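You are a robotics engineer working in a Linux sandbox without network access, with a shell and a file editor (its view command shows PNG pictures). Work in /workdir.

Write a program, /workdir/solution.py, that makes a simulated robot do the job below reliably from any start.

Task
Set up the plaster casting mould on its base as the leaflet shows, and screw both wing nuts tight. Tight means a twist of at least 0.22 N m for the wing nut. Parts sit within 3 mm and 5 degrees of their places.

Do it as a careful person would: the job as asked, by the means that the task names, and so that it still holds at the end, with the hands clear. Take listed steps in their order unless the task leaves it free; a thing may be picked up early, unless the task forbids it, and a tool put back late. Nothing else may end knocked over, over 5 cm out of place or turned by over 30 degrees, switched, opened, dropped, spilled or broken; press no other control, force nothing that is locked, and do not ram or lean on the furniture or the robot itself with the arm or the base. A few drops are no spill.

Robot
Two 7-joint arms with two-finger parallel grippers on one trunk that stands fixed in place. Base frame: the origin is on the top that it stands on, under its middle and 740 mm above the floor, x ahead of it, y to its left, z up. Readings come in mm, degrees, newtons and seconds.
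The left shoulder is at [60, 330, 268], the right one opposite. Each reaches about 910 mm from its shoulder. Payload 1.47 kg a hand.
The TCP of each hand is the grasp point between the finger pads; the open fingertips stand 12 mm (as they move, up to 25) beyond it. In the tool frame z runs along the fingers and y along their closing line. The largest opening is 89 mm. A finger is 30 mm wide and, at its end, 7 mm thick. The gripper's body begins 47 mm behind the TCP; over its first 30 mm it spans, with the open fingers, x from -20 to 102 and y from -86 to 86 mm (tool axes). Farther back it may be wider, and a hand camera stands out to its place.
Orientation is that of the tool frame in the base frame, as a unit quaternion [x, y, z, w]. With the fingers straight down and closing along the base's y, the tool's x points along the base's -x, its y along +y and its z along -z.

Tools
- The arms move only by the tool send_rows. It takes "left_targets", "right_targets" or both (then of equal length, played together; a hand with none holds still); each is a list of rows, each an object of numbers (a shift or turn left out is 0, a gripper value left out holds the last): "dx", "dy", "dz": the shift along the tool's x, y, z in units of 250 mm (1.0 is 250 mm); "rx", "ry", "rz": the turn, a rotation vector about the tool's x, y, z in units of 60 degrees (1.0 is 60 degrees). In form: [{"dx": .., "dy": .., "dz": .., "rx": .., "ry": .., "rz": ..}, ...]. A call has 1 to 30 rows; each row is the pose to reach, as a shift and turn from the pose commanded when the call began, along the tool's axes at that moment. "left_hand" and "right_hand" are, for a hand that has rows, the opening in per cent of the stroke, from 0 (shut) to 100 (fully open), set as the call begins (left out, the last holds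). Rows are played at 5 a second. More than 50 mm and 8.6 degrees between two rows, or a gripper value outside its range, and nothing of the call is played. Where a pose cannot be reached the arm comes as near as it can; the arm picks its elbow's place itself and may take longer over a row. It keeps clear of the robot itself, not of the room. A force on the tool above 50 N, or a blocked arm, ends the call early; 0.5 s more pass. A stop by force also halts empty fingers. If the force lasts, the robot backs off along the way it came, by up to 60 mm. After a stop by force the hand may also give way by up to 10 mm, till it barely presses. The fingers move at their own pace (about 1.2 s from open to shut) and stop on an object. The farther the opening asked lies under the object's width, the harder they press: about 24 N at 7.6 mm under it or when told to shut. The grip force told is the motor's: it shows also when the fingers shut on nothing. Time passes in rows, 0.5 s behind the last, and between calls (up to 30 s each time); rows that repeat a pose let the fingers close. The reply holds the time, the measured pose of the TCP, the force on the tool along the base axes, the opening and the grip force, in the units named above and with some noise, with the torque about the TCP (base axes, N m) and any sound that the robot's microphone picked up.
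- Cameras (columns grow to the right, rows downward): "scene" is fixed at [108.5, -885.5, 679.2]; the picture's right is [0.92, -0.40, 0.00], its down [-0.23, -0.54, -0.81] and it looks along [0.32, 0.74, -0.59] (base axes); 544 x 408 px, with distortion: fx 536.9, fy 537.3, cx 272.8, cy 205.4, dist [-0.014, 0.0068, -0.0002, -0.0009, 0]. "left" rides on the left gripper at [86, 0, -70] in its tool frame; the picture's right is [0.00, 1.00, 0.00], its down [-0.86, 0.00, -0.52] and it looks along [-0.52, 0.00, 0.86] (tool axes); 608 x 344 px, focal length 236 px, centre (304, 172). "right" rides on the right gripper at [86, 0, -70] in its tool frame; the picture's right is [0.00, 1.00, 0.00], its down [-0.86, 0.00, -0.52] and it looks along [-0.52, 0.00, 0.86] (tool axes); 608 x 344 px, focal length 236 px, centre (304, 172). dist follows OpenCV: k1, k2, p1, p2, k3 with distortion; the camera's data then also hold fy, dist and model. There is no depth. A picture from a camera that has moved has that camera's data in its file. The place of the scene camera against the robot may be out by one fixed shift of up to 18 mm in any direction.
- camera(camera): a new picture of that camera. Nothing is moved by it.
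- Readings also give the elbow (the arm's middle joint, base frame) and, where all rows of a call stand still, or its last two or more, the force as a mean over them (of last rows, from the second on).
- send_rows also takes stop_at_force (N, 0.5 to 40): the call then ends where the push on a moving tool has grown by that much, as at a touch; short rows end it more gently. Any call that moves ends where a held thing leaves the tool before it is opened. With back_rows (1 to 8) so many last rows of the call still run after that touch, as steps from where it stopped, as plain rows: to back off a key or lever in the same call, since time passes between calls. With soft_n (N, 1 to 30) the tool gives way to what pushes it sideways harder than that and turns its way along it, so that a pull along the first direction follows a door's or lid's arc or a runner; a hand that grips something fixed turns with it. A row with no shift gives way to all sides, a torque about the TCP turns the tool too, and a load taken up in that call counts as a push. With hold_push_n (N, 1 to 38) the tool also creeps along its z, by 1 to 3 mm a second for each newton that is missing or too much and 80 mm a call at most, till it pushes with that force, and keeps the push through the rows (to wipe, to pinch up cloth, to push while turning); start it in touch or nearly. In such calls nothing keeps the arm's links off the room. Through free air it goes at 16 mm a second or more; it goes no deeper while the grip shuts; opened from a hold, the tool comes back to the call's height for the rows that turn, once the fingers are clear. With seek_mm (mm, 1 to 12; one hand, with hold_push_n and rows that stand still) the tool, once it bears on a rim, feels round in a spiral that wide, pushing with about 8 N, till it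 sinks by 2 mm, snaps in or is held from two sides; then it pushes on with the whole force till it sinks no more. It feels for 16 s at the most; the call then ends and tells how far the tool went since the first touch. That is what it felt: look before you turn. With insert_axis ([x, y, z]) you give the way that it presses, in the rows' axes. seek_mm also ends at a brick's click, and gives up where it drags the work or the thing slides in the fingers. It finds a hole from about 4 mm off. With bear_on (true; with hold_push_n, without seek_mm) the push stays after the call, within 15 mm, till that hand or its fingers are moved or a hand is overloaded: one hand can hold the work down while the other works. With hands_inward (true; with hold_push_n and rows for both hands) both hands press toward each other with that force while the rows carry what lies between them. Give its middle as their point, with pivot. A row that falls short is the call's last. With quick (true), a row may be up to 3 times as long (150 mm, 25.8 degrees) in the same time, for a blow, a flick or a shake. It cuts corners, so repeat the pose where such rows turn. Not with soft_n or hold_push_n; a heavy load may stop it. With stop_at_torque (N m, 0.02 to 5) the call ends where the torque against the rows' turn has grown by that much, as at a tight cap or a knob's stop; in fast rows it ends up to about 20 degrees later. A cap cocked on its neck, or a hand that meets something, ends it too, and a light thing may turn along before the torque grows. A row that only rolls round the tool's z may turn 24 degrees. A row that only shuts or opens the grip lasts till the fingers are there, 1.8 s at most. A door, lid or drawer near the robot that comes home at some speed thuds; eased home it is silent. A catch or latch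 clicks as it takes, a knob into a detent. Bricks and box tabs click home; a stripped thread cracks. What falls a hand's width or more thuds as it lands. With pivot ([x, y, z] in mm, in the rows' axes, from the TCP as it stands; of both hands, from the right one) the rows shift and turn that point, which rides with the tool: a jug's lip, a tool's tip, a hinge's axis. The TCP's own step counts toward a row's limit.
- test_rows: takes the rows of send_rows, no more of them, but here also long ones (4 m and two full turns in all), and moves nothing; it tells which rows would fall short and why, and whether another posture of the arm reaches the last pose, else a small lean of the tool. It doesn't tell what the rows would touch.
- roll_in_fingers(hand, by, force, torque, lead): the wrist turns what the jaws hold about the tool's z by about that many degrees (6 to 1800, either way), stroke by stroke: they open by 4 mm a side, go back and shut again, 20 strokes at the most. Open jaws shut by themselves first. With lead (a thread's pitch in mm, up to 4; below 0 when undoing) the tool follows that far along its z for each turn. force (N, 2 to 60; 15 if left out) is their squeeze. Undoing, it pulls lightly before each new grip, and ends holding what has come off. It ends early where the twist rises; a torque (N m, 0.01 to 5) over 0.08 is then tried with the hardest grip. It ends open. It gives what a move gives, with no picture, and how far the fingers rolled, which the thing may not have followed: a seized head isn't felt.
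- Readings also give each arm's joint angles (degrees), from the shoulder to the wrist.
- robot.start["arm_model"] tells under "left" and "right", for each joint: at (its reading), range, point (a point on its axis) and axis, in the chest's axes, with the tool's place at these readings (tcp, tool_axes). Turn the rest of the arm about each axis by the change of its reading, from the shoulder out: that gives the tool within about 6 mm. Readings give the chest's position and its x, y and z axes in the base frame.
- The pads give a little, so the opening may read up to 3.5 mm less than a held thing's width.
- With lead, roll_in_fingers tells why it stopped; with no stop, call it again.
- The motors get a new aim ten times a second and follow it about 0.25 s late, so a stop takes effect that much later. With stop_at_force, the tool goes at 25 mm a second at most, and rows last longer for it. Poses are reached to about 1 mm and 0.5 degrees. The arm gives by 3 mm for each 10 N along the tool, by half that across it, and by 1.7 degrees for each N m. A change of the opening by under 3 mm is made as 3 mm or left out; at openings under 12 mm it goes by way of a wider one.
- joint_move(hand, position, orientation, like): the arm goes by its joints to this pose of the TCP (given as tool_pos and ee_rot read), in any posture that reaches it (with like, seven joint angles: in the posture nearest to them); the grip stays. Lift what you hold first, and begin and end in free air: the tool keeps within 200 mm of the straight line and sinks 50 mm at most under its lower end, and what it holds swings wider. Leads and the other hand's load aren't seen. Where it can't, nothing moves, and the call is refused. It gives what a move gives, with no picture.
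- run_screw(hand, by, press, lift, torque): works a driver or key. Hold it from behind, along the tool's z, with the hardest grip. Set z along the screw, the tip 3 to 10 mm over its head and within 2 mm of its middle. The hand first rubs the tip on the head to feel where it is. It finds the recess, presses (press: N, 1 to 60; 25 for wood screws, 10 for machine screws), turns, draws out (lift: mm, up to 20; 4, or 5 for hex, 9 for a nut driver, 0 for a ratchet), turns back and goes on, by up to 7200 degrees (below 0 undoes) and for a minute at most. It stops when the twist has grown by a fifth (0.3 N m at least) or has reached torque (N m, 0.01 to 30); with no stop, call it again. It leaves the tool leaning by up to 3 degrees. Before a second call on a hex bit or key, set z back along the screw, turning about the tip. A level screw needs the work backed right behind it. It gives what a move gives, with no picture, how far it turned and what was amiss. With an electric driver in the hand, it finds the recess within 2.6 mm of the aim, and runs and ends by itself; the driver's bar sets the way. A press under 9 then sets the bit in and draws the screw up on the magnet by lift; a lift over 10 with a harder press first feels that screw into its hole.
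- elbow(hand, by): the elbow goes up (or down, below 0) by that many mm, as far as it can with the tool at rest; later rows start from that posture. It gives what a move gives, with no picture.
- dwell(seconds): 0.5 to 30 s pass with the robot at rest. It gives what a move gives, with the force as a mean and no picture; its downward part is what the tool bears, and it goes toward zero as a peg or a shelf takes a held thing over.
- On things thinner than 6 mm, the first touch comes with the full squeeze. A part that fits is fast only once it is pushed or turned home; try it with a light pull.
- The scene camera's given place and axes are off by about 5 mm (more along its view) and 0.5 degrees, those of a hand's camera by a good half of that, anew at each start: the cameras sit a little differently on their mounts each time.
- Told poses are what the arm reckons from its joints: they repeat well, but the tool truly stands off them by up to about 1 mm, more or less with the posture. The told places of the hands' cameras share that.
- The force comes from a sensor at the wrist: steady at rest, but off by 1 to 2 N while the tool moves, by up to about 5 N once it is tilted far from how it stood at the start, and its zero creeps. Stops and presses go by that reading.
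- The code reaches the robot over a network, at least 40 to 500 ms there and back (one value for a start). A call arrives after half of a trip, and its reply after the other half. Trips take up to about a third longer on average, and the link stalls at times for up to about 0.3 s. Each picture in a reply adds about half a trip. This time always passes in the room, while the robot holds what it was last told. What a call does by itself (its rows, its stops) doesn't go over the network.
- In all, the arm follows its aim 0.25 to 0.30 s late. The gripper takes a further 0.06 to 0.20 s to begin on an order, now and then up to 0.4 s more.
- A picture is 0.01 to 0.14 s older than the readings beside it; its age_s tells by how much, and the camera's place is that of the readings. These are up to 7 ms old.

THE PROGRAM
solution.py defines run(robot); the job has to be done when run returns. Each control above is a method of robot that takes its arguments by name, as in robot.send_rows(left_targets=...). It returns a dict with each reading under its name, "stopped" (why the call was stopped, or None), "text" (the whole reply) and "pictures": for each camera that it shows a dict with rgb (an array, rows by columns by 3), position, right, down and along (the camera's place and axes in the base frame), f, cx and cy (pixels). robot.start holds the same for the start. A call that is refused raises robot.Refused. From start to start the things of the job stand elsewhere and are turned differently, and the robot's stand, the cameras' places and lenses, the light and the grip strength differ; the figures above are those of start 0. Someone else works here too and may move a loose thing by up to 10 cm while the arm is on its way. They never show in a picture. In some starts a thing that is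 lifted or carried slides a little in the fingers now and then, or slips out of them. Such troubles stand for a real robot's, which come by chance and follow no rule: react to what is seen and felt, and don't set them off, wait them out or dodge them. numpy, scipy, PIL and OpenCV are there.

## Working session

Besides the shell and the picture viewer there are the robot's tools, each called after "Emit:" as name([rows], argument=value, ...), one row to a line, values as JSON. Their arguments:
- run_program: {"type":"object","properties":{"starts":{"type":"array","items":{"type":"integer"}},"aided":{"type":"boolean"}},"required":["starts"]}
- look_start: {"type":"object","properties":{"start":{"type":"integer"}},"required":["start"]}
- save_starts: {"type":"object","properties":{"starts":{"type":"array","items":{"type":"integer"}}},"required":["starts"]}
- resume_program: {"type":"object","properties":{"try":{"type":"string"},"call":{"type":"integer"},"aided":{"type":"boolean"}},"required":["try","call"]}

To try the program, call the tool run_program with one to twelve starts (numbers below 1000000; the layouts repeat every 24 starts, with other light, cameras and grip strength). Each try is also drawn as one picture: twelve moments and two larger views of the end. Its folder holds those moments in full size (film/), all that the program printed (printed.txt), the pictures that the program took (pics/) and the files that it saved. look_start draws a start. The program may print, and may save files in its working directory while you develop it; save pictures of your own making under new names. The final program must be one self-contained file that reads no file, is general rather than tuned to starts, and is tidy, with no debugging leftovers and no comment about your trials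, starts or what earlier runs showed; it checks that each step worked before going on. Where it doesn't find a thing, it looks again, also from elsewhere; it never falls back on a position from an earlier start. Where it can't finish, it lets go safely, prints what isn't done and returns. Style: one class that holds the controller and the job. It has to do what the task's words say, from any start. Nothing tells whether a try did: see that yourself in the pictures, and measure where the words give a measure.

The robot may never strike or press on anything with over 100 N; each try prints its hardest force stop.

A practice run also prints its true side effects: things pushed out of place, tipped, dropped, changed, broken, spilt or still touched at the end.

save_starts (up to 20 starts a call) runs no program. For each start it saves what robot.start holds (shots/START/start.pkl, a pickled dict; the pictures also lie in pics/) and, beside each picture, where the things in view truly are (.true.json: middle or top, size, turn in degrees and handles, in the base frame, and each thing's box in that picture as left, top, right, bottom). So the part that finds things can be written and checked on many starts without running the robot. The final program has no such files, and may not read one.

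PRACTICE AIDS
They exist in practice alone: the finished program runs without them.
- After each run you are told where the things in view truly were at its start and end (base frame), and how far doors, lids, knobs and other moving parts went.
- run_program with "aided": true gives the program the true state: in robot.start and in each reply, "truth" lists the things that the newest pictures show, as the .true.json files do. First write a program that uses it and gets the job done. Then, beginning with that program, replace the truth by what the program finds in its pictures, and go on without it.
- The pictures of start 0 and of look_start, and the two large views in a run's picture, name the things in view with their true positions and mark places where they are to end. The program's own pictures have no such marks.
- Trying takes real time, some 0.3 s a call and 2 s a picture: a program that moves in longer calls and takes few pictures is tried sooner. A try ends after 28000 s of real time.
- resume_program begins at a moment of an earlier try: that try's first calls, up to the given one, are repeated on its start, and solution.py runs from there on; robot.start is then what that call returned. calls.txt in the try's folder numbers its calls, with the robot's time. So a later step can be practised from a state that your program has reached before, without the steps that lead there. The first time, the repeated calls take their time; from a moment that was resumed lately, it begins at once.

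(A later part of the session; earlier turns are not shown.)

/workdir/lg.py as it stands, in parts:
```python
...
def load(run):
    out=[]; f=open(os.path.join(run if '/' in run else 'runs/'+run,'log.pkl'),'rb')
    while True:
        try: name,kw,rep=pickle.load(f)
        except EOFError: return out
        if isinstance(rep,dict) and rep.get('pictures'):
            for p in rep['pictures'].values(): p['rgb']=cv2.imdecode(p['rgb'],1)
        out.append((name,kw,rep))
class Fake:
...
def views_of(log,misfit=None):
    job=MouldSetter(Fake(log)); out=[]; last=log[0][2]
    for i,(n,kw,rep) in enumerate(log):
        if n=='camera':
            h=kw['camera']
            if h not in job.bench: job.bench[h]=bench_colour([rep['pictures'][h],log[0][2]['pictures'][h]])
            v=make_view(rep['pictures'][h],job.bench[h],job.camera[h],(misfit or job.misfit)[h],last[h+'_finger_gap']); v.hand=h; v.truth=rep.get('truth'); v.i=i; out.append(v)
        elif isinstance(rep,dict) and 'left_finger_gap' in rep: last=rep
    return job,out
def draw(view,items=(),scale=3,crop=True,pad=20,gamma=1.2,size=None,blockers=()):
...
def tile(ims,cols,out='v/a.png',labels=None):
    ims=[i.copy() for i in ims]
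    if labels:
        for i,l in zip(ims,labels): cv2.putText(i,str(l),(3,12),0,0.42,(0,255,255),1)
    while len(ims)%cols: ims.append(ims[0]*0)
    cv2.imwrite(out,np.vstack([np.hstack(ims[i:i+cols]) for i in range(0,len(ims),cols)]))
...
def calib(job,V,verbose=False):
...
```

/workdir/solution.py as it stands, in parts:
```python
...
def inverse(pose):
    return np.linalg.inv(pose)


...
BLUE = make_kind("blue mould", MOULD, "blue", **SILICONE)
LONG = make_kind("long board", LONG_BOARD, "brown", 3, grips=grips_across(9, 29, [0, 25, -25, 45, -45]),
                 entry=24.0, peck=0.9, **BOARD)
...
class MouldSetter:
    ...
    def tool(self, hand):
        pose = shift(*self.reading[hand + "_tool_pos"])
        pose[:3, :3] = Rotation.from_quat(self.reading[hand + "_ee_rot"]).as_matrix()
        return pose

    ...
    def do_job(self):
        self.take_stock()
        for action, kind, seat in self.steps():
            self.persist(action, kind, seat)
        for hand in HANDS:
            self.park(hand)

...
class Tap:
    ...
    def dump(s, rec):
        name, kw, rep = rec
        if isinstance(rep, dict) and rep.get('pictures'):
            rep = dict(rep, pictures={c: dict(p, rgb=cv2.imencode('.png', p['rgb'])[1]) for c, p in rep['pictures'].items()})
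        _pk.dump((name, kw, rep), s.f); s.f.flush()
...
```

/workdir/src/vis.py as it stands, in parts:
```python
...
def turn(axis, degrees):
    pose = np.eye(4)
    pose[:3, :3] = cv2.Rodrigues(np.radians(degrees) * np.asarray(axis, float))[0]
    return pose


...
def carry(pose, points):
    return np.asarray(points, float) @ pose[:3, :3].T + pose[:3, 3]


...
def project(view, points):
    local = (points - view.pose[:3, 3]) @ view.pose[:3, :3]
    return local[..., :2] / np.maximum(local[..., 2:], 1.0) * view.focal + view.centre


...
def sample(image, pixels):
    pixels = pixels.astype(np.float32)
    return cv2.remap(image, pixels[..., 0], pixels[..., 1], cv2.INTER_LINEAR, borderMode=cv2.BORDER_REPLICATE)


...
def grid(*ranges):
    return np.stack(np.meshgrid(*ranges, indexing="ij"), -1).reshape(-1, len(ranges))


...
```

Emit:
run_program(starts=[12], aided=true)

```text
start 12: the program crashed; ended at 1040 s after 623 calls; force stops 0; side effects: none; picture: runs/016_start12/film.png
truly, at the start (base frame, mm): mould base middle [238.0, -119.0, 44.0], turned -95.0 degrees; pink bead mould middle [278.0, 67.0, 10.0], turned -2.0 degrees; blue dentil mould middle [225.0, 188.0, 10.0], turned 167.0 degrees; long board middle [417.0, -115.0, 31.0], turned -90.0 degrees; long board middle [457.0, -115.0, 31.0], turned -90.0 degrees; long board middle [497.0, -115.0, 31.0], turned -90.0 degrees; end board middle [280.0, -304.0, 28.0], turned 0.0 degrees; clamp block middle [379.0, -397.0, 27.0], turned 124.0 degrees; end board middle [280.0, -346.0, 28.0], turned 0.0 degrees; clamp block middle [452.0, -249.0, 27.0], turned 163.0 degrees; wing nut middle [484.0, 117.0, 8.0], turned 160.0 degrees; wing nut middle [419.0, 33.0, 8.0],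 turned 124.0 degrees; mould leaflet middle [624.0, -115.0, 133.0], turned -90.0 degrees
truly, at the end (base frame, mm): mould base middle [238.0, -119.0, 44.0], turned -95.0 degrees; pink bead mould middle [209.0, -117.0, 28.0], turned -95.0 degrees; blue dentil mould middle [267.0, -121.0, 28.0], turned -95.0 degrees; long board middle [296.0, -123.0, 38.0], turned 85.0 degrees; long board middle [181.0, -113.0, 38.0], turned -95.0 degrees; long board middle [238.0, -118.0, 38.0], turned -95.0 degrees; end board middle [232.0, -189.0, 40.0], turned -5.0 degrees; clamp block middle [379.0, -397.0, 27.0], turned 124.0 degrees; end board middle [244.0, -48.0, 40.0], turned 175.0 degrees; clamp block middle [454.0, -246.0, 27.0], turned 163.0 degrees; wing nut middle [484.0, 117.0, 8.0], turned 160.0 degrees; wing nut middle [419.0, 33.0, 8.0], turned 124.0 degrees; mould leaflet middle [624.0, -115.0, 133.0], turned -90.0 degrees
joint_move it found no way there; nothing moved
Setback: the clamp can't be brought to its place
TAKE clamp left grip [ 15.  -0.  63.  31.   0. 177.] gap 46 cost 7.5
#545 find clamp [ 465.9 -254.    -0.1  162.4] 0.86 [0.83 0.58]
#547 find clamp [ 466.4 -254.    -0.3  162.5] 0.76 [0.72 0.45]
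   REFUSED joint_move it found no way there; nothing moved
Setback: the clamp can't be brought to its place
TAKE clamp left grip [ 15.  -0.  63.  31.   0. 177.] gap 46 cost 7.5
#557 find clamp [ 466.5 -253.6   -0.6  162.5] 0.85 [0.82 0.54]
#559 find clamp [ 467.1 -253.6   -0.7  162.4] 0.78 [0.71 0.44]
   REFUSED joint_move it found no way there; nothing moved
Setback: the clamp can't be brought to its place
TAKE clamp left grip [ 15.  -0.  63.  31.   0. 177.] gap 46 cost 7.5
#569 find clamp [ 467.1 -253.2   -0.1  162.4] 0.85 [0.82 0.54]
#571 find clamp [ 467.3 -252.9   -0.3  162.4] 0.75 [0.71 0.46]
   REFUSED joint_move it found no way there; nothing moved
Setback: the clamp can't be brought to its place
TAKE clamp left grip [ 15.  -0.  63.  31.   0. 177.] gap 46 cost 7.5
#581 find clamp [ 467.3 -252.9    0.3  162.4] 0.85 [0.82 0.54]
#583 find clamp [ 467.6 -252.7    0.1  162.4] 0.75 [0.73 0.46]
   REFUSED joint_move it found no way there; nothing moved
Setback: the clamp can't be brought to its place
TAKE clamp left grip [ 15.  -0.  63.  31.   0. 177.] gap 46 cost 7.5
#593 find clamp [ 467.6 -252.2   -0.1  162.5] 0.85 [0.82 0.54]
#595 find clamp [ 468.4 -252.    -0.3  162.5] 0.76 [0.72 0.44]
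   REFUSED joint_move it found no way there; nothing moved
Setback: the clamp can't be brought to its place
TAKE clamp left grip [ 15.  -0.  63.  31.   0. 177.] gap 46 cost 7.5
#605 find clamp [ 468.2 -251.4   -0.6  162.4] 0.85 [0.82 0.54]
#607 find clamp [ 468.5 -251.2   -0.7  162.4] 0.79 [0.72 0.45]
   REFUSED joint_move it found no way there; nothing moved
Setback: the clamp can't be brought to its place
END t 1040.4 real 607 cpu 112
Traceback (most recent call last):
  File "solution.py", line 1150, in run
    try: job.do_job()
         ~~~~~~~~~~^^
  File "solution.py", line 1092, in do_job
    self.persist(action, kind, seat)
    ~~~~~~~~~~~~^^^^^^^^^^^^^^^^^^^^
  File "solution.py", line 1087, in persist
    raise RuntimeError("given up")
RuntimeError: given up
```

```bash
cd /workdir; head -150 runs/016_start12/printed.txt | cut -c1-170; wc -l solution.py
```

```text
#14 find base [ 241.1 -117.6   -0.8   85. ] 0.71 [0.46 0.46]
#32 find pink mould [278.   66.7   0.2 177.3] 0.75 [0.53 0.48]
#32 find blue mould [224.9 188.2  -0.1 166.9] 0.88 [0.64 0.57]
#32 find long board [ 457.  -114.8    6.    90. ] 0.66 [0.65 0.6 ]
#32 find long board [ 417.3 -114.5    5.9   90. ] 0.65 [0.62 0.5 ]
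#32 find long board [ 496.9 -114.8    5.8   89.9] 0.62 [0.49 0.49]
#32 find end board [ 279.9 -303.9    5.1    0.1] 0.56 [0.52 0.43]
#32 find end board [ 280.3 -345.8    5.5    0.1] 0.53 []
#32 find clamp [ 388.1 -410.4   -0.1  124. ] 0.77 [0.76 0.48]
#32 find clamp [ 466.7 -253.6   -0.1  162.6] 0.76 [0.48 0.26]
#32 find wing nut [410.8  27.7   8.1 126.1] 0.67 [0.67 0.43]
#32 find wing nut [479.4 108.2   8.1 155.7] 0.67 [0.43 0.37]
TAKE blue mould right grip [-0.  0. 31.  0. -0.  0.] gap 69 cost 3.4
#37 find blue mould [224.2 188.8  -0.1 166.8] 0.84 [0.81 0.57]
#39 find blue mould [225.  188.2  -0.3 166.8] 0.98 [0.95 0.62]
#45 held [-0. -0. -0. -0.] q0.08 | [-0.9 -0.   1.7 -1.4] q0.75 | [-3.6  0.   2.3 -0.7] q0.64
#45 find base [ 238.7 -120.8   -0.7   85. ] 0.61 [0.58 0.57]
#47 held [-0.  0. -0. -0.] q0.63 | [-0.1  0.   0.  -0.1] q0.61 | [-4.7  0.   1.   1.2] q0.76
#47 find base [ 238.4 -123.7   -0.6   85.1] 0.80 [0.79 0.64]
#49 peck [0 0] short 3.6 [0.1, -0.1, 0.6]
#52 find base [ 238.9 -118.6   -0.4   85. ] 0.76 [0.72 0.7 ]
#52 CONFIRM blue mould [-0.7 -0.3  6.9 -0.   0.1  0.1] q0.70 t 107.4
Setback: the blue mould doesn't sit in its place
TAKE blue mould left grip [  0.  -0.  31.   0.  -0. 180.] gap 69 cost 3.4
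#57 find blue mould [ 267.2 -123.2   24.4   85. ] 0.59 []
#59 find blue mould [ 267.7 -123.    24.4   85. ] 0.56 []
#65 held [ 0.  -0.1  0.   0. ] q0.29 | [-1.5 -0.   0.8  0.1] q0.31 | [-11.2   0.    1.2   0.2] q0.69
#65 find base [ 238.  -119.3   -0.6   84.9] 0.62 [0.6 0.6]
#67 held [ 0.  0.  0. -0.] q0.67 | [ 0.1  0.  -0.1  0. ] q0.64 | [-8.9  0.   5.6 -0.6] q0.49
#67 find base [ 238.2 -118.9   -0.7   84.9] 0.81 [0.79 0.75]
#69 peck [0 0] short 0.3 [0.1, 0.2, 3.3]
#72 find base [ 238.3 -118.3   -0.6   85. ] 0.79 [0.76 0.63]
#72 CONFIRM blue mould [ 0.5  0.1  0.8  0.  -0.3 -0.1] q0.75 t 149.5
TAKE pink mould left grip [-0.  0. 31.  0. -0.  0.] gap 69 cost 9.8
#76 find pink mould [276.7  67.2   0.2 177.5] 0.88 [0.85 0.6 ]
#78 find pink mould [277.1  67.    0.  177.6] 0.98 [0.95 0.61]
#84 held [-0.  0.  0.  0.] q0.69 | [-0.   0.   0.1  0.1] q0.69 | [-1.6  0.   0.4  0.5] q0.44
#84 find base [ 237.9 -120.8   -0.6   85.1] 0.59 [0.56 0.56]
#86 held [ 0. -0.  0.  0.] q0.69 | [-0.   0.   0.1  0. ] q0.69 | [-1.7  0.   0.5  0.4] q0.46
#86 find base [ 238.  -119.3   -0.3   85. ] 0.83 [0.76 0.68]
#88 peck [0 0] short 2.3 [-0.1, 0.5, 0.9]
#91 find base [ 238.  -118.8   -0.3   85. ] 0.81 [0.78 0.66]
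#91 CONFIRM pink mould [ 0.1  0.6  0.5 -0.   0.4 -0. ] q0.90 t 185.2
TAKE long board left grip [-0.  0. 54.  0. -0.  0.] gap 31 cost 5.3
#95 find long board [ 496.7 -114.4    5.8   90. ] 0.62 [0.59 0.55]
#97 find long board [ 496.5 -115.1    5.7   89.9] 0.73 [0.7  0.68]
#103 held [-0.  0. -0. -0.] q0.11 | [ 0.2  0.1 -5.   4. ] q0.44 | [ 1.7  0.  -0.6 -0.4] q0.16
#103 find base [ 238.2 -118.8   -0.4   85. ] 0.73 [0.71 0.62]
#105 held [-0.  0. -0.  0.] q0.42 | [ 0.1  0.  -0.2  0.2] q0.43 | [-1.   0.   3.5 -2.6] q0.10
#105 find base [ 238.5 -116.2   -0.4   85. ] 0.85 [0.82 0.81]
#107 peck [0 0] short 10.3 [0.3, -0.3, -0.2]
#109 held [ 0.  0. -0. -0.] q0.44 | [-0.2  0.   0.3  0.4] q0.46 | [-3.4  0.   8.2 -5.2] q0.13
#109 find base [ 238.3 -117.4   -0.3   85. ] 0.84 [0.82 0.81]
#111 peck [ 0 -1] short 10.1 [0.0, 0.3, -0.1]
#113 held [ 0.  0. -0. -0.] q0.44 | [-0.1  0.   0.4  0.4] q0.46 | [-3.3  0.   8.3 -5.3] q0.15
#113 find base [ 238.5 -116.    -0.2   85. ] 0.84 [0.82 0.81]
#115 peck [0 1] short 9.2 [0.4, 0.3, 0.8]
#117 held [-0.  0. -0. -0.] q0.44 | [-0.9  0.2  2.1 -0.4] q0.67 | [-0.2  0.1  4.5 -2.9] q0.33
#117 find base [ 238.2 -116.7   -0.4   85. ] 0.85 [0.82 0.81]
#119 peck [-1  0] short 5.9 [0.0, -0.2, 0.3]
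#121 held [-0.  0.  0. -0.] q0.56 | [-0.5  0.2  1.6 -1.1] q0.78 | [ 0.1  0.2  4.3 -3.7] q0.57
#121 find base [ 238.5 -116.5   -0.3   85. ] 0.84 [0.82 0.81]
#123 peck [1 0] short 3.9 [-0.1, -0.3, 0.9]
#125 held [-0.   0.1  0.   0. ] q0.69 | [-0.5  0.2  1.4 -1. ] q0.93 | [-0.4  0.2  1.3 -0.9] q0.92
#125 find base [ 238.3 -115.8   -0.2   85. ] 0.83 [0.82 0.82]
#127 peck [-1 -1] short 23.9 [0.2, -0.1, 0.4]
#129 held [-0.   0.1  0.  -0. ] q0.91 | [-0.3  0.1  0.3 -0.1] q0.92 | [-0.3  0.1  0.4 -0.2] q0.92
#129 find base [ 238.2 -117.    -0.3   85. ] 0.84 [0.82 0.81]
#131 peck [-1  1] short 4.1 [0.0, 0.7, 0.5]
#133 held [-0.  0.  0. -0.] q0.93 | [-0.2  0.   0.3 -0.2] q0.95 | [-0.1  0.   0.3 -0.2] q0.95
#133 find base [ 238.  -117.4   -0.4   85.1] 0.83 [0.82 0.82]
#135 peck [ 1 -1] short 23.9 [0.3, 0.3, 0.5]
#137 held [-0.  0.  0. -0.] q0.94 | [-0.2  0.   0.4 -0.3] q0.95 | [-0.1  0.   0.4 -0.3] q0.96
#137 find base [ 238.2 -117.5   -0.3   85. ] 0.83 [0.81 0.81]
#139 peck [1 1] short -0.1 [-0.1, 0.9, 3.1]
#142 find base [ 238.1 -118.6   -0.4   85. ] 0.81 [0.79 0.76]
#142 CONFIRM long board [-0.2  0.1  0.4 -0.1 -0.1 -0.3] q0.95 t 261.8
TAKE long board left grip [-0.  0. 54.  0. -0.  0.] gap 31 cost 5.3
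#146 find long board [ 456.7 -114.8    6.    89.9] 0.65 [0.62 0.57]
#148 find long board [ 456.6 -115.1    5.9   89.9] 0.76 [0.73 0.7 ]
#154 held [0. 0. 0. 0.] q0.10 | [ 0.7  0.1 -4.4  3.6] q0.52 | [-9.1  0.   2.1 -1.1] q0.19
#154 find base [ 238.4 -118.4   -0.4   85. ] 0.71 [0.69 0.58]
#156 held [ 0.  0. -0. -0.] q0.42 | [ 0.2  0.  -0.1 -0. ] q0.42 | [-0.9  0.1  2.7 -2. ] q0.17
#156 find base [ 237.9 -117.8   -0.3   85. ] 0.86 [0.8  0.77]
#158 peck [0 0] short 10.2 [1.0, -0.4, -0.1]
#160 held [0. 0. 0. 0.] q0.41 | [-0.3  0.1  0.4 -0.1] q0.47 | [ 0.3  0.1  2.9 -2.6] q0.32
#160 find base [ 238.1 -118.1   -0.1   85. ] 0.78 [0.69 0.68]
#162 peck [ 0 -1] short 9.1 [0.2, 0.5, 0.4]
#164 held [0. 0. 0. 0.] q0.46 | [-0.1  0.   0.1  0.2] q0.48 | [ 0.3  0.1  2.9 -2.5] q0.27
#164 find base [ 237.8 -118.5   -0.1   85.1] 0.87 [0.81 0.79]
#166 peck [0 1] short 9.0 [2.2, 0.3, 0.3]
#168 held [-0.  0.  0.  0.] q0.60 | [-0.7  0.1  1.2 -0.5] q0.72 | [-0.6  0.1  1.  -0.5] q0.70
#168 find base [ 237.9 -117.7   -0.1   85. ] 0.87 [0.8  0.78]
#170 peck [-1  0] short 5.5 [0.2, 0.6, -0.3]
#172 held [-0.   0.1 -0.   0. ] q0.57 | [-0.4  0.1  0.7  0.1] q0.67 | [-0.3  0.1  0.6  0.2] q0.66
#172 find base [ 237.9 -117.8    0.3   85. ] 0.86 [0.8  0.79]
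#174 peck [1 0] short 4.7 [0.5, 0.4, 0.1]
#176 held [-0.  0.  0.  0.] q0.63 | [-0.3  0.1  0.9 -0.5] q0.75 | [-0.3  0.1  0.8 -0.3] q0.73
#176 find base [ 237.9 -118.    -0.    85. ] 0.86 [0.8  0.78]
#178 peck [-1 -1] short 2.7 [0.2, 0.2, -0.6]
#180 held [-0.  0.  0.  0.] q0.64 | [-0.5  0.2  1.3 -0.8] q0.84 | [-0.4  0.1  1.2 -0.8] q0.83
#180 find base [ 237.8 -118.1    0.2   85. ] 0.86 [0.8  0.78]
#182 peck [-1  1] short 3.4 [0.8, 1.1, -0.5]
#184 held [0. 0. 0. 0.] q0.82 | [ 0.1  0.  -0.4  0.3] q0.81 | [ 0.1  0.  -0.5  0.4] q0.80
#184 find base [ 238.2 -118.1    0.1   84.9] 0.86 [0.8  0.79]
#186 peck [ 1 -1] short 23.9 [0.1, 1.1, 0.5]
#188 held [-0.  0.  0. -0.] q0.85 | [-0.2  0.1  0.6 -0.4] q0.86 | [-0.2  0.1  0.5 -0.3] q0.87
#188 find base [ 237.8 -117.6   -0.1   85. ] 0.86 [0.8  0.77]
#190 peck [1 1] short 0.5 [0.8, -0.5, 0.5]
#193 find base [ 237.7 -117.6   -0.2   84.9] 0.80 [0.7  0.67]
#193 CONFIRM long board [-0.5  0.5  0.7  0.3  0.1  0. ] q0.83 t 339.8
TAKE long board right grip [-0.  0. 54.  0. -0.  0.] gap 31 cost 4.3
#198 find long board [ 417.2 -114.5    5.9   89.9] 0.67 [0.64 0.56]
#200 find long board [ 417.  -115.1    5.8   90. ] 0.74 [0.71 0.68]
#206 held [-0.   0.1  0.  -0. ] q0.73 | [-0.6  0.2  0.6 -0.7] q0.94 | [-0.6  0.1  0.7 -0.8] q0.94
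#206 find base [ 238.5 -118.1   -0.2   84.9] 0.50 [0.2  0.13]
#208 held [ 0. -0. -0.  0.] q0.96 | [-0.   0.  -0.4  0.3] q0.96 | [-0.   0.  -0.4  0.3] q0.96
#208 find base [ 239.1 -118.2   -0.2   85. ] 0.54 [0.15 0.09]
#210 peck [0 0] short 3.6 [-0.4, 0.1, 0.2]
#212 held [ 0. -0. -0.  0.] q0.92 | [ 0.1  0.  -0.4  0.3] q0.93 | [-0.9 -0.   4.2  4.5] q0.76
#212 find base [ 239.2 -117.    -0.2   85. ] 0.56 [0.17 0.14]
#214 peck [ 0 -1] short 3.5 [-0.1, -0.7, -0.1]
#216 held [ 0. -0. -0.  0.] q0.90 | [ 0.1  0.  -0.4  0.3] q0.93 | [-0.8  0.   4.2  4.5] q0.78
#216 find base [ 239.  -117.9   -0.1   85. ] 0.56 [0.14 0.14]
#218 peck [0 1] short 4.6 [0.2, 0.1, 0.5]
#220 held [ 0.  0. -0.  0.] q0.89 | [ 0.   0.  -0.4  0.3] q0.92 | [-0.8  0.   4.2  4.5] q0.80
#220 find base [ 239.3 -117.2   -0.1   85. ] 0.55 [0.15 0.14]
#222 peck [-1  0] short 4.0 [0.1, -0.1, 0.1]
#224 held [-0.  0. -0.  0.] q0.90 | [-0.   0.  -0.3  0.3] q0.96 | [-0.6  0.   1.1  2. ] q0.82
#224 find base [ 239.  -116.2   -0.    85. ] 0.56 [0.16 0.15]
#226 peck [1 0] short 3.3 [0.1, 0.1, -0.2]
#228 held [ 0.  0. -0.  0.] q0.93 | [ 0.   0.  -0.4  0.3] q0.95 | [-1.   0.   4.2  4.5] q0.81
#228 find base [ 238.9 -118.    -0.    85. ] 0.54 [0.17 0.16]
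#230 peck [-1 -1] short 3.1 [0.3, 0.0, -0.8]
#232 held [-0. -0. -0.  0.] q0.87 | [-0.2  0.  -0.3  0.7] q0.91 | [-0.9 -0.   4.2  3.4] q0.73
#232 find base [ 238.9 -116.     0.    85. ] 0.55 [0.15 0.14]
#234 peck [-1  1] short 2.7 [-1.2, -0.4, -0.8]
#236 held [-0.  0. -0.  0.] q0.85 | [-0.3  0.  -0.1  0.7] q0.88 | [-0.8 -0.   3.8  2.8] q0.74
#236 find base [ 239.  -116.9    0.    85. ] 0.55 [0.16 0.13]
#238 peck [ 1 -1] short 1.3 [0.3, -0.4, -0.2]
#241 find base [ 238.8 -117.6    0.1   85. ] 0.59 [0.19 0.1 ]
#241 CONFIRM long board [ 0.5  0.2 -1.1  0.3 -0.  -0.1] q0.92 t 420.5
TAKE end board right grip [ 29.  -0.  49.   0.  -0. 180.] gap 31 cost 6.7
#245 find end board [ 259.9 -345.9    6.    -0. ] 0.60 [0.6  0.56]
Setback: the end board is no longer where it was
TAKE end board right grip [ 29.  -0.  49.   0.  -0. 180.] gap 31 cost 6.7
#247 find end board [ 259.8 -303.8    6.     0.1] 0.60 [0.6  0.56]
Setback: the end board is no longer where it was
TAKE end board left grip [29.  0. 49.  0. -0.  0.] gap 31 cost 6.4
#251 find end board [ 279.5 -303.3    6.    -0. ] 0.64 [0.59 0.58]
1151 solution.py
```

```bash
cd /workdir; cat > rp.py <<'E'
"""replay a run offline with the current code's old build: rp.replay(run, hook)"""
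import pickle,sys,time,glob,os
from lg import load,Fake,draw,tile,ps,true_pose,all_truth,np,cv2
def replay(run,hook,upto=10**9,src=None):
    ns={}; exec(open(src or 'runs/%s/solution.py'%run).read(),ns)
    class Stop(Exception): pass
    class J(ns['MouldSetter']):
        def note(s,what,*a):
            if s.robot.n>upto: raise Stop
            hook(s,what,a,ns)
    j=J(Fake(load(run)))
    try: j.do_job()
    except Stop: pass
    return j
E
ls runs/016_start12 | head; cat > t11.py <<'E'
from lg import *
log=load('016_start12'); job,V=views_of(log); calib(job,V)
n=0; N={}
for i,(name,kw,rep) in enumerate(log):
    if i and not isinstance(rep,str): n+=1
    N[i]=n
W={N[v.i]:v for v in V}
pickle.dump(0,open('/tmp/x','wb'))
ims=[]
for k,kind,g in ((45,BLUE,[0,0,0]),(47,BLUE,0),(103,LONG,0),(105,LONG,0),(137,LONG,0),(208,LONG,0)):
    v=W[k]; pose=v.tool@inverse(kind.grips[0].pose)
    ims.append(draw(v,[(kind.shape,pose)],crop=False,scale=1.25))
tile(ims,2)
E
python t11.py
```

```text
calls.txt
film
film.png
log.pkl
pics
printed.txt
solution.py
```

View /workdir/v/a.png

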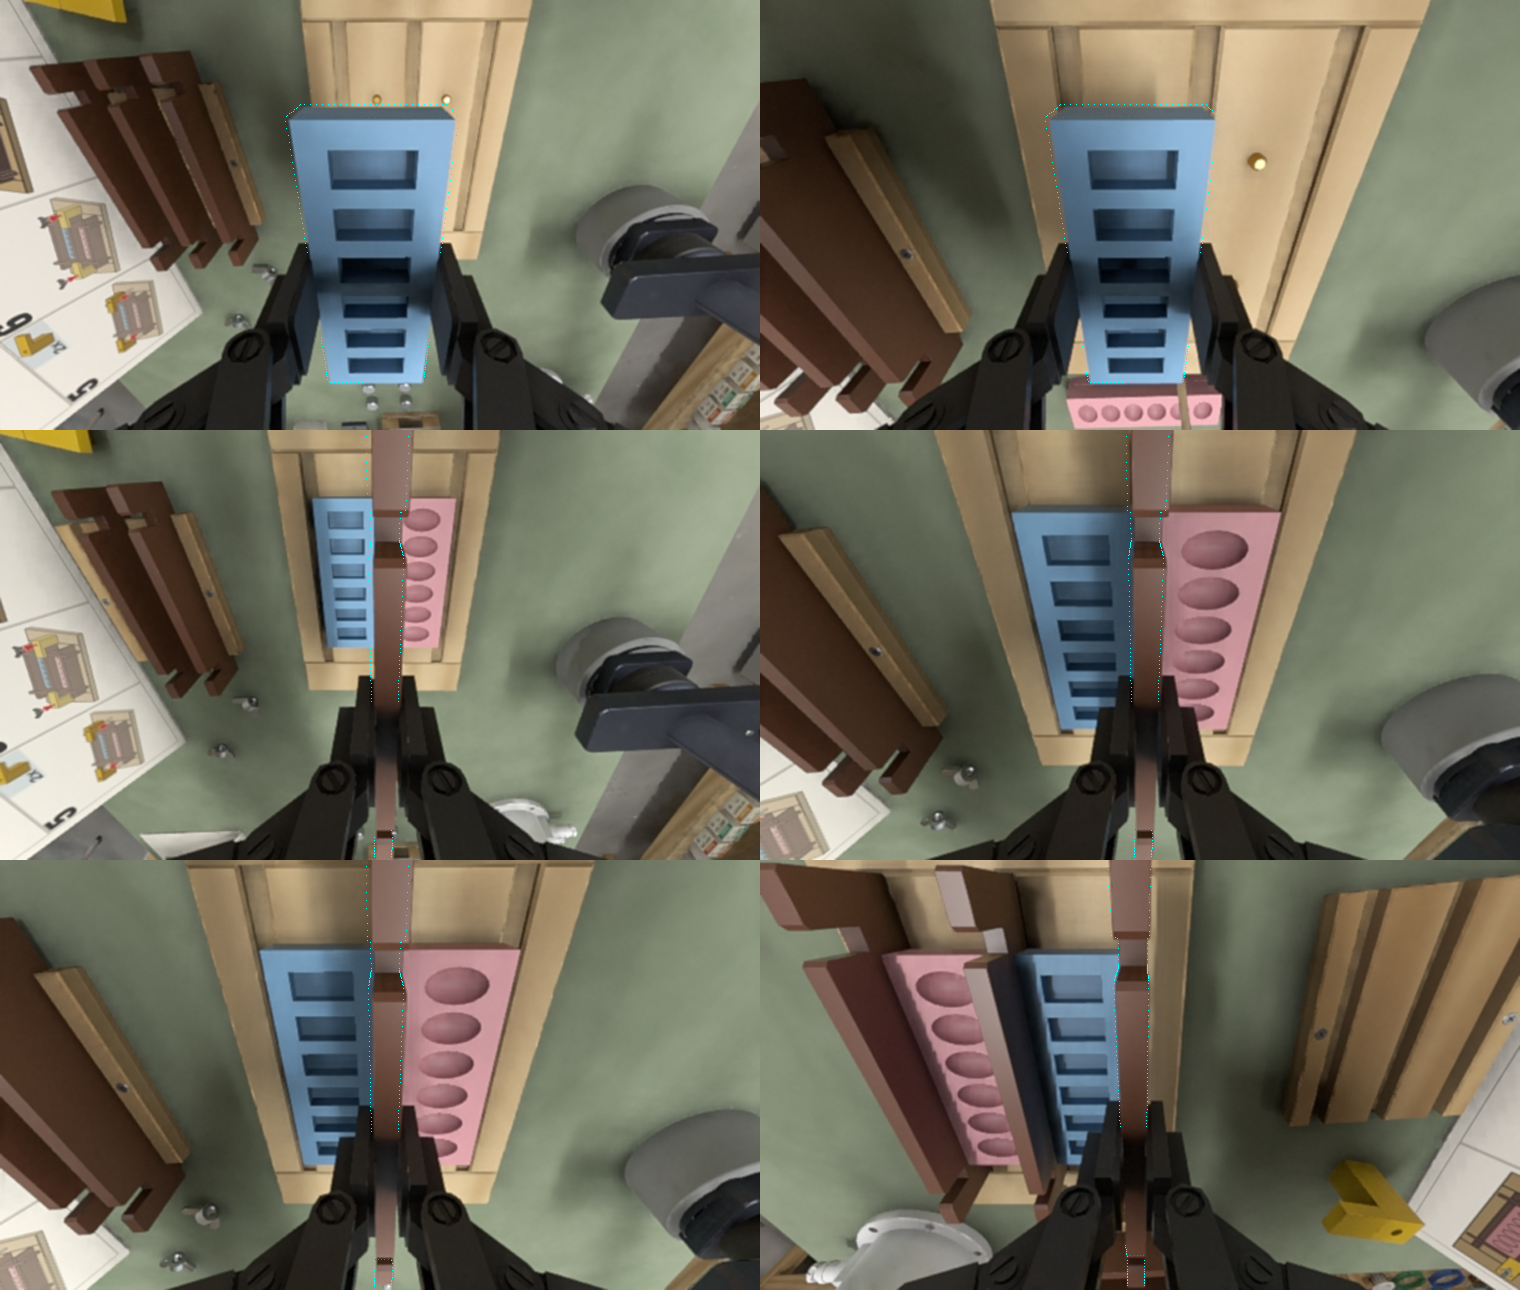

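```bash
cd /workdir; cat > t12.py <<'E'
from lg import *
log=load('016_start12'); job,V=views_of(log); B=calib(job,V)
n=0; N={}
for i,(name,kw,rep) in enumerate(log):
    if i and not isinstance(rep,str): n+=1
    N[i]=n
W={N[v.i]:v for v in V}
def rect(v,b,z,x=(40,140),y=(-90,90),s=4):
    g=grid(np.arange(*x,1/s),np.arange(*y,1/s)); P=carry(b,np.c_[g,0*g[:,0]+z])
    im=sample(v.rgb,project(v,P).reshape((x[1]-x[0])*s,-1,2))[...,::-1].astype(np.uint8).copy()
    for k in range(x[0],x[1],10): cv2.line(im,(0,(k-x[0])*s),(12,(k-x[0])*s),(0,0,255)); cv2.putText(im,str(k),(14,(k-x[0])*s+4),0,.35,(0,0,255))
    for k in range(y[0],y[1],10): cv2.line(im,((k-y[0])*s,0),((k-y[0])*s,8),(0,0,255))
    return im
ims=[]
for k in (47,52,91,142):
    v=W[k]; b=B[v.hand]
    if (b[:3,0]@v.tool[:3,0])<0: b=b@turn(Z,180)
    ims.append(rect(v,b,18,(30,120)))
for v in (V[7],V[10]): ims.append(rect(v,B[v.hand],18,(50,140)))
tile(ims,2)
E
python t12.py
```

```text
(no output)
```

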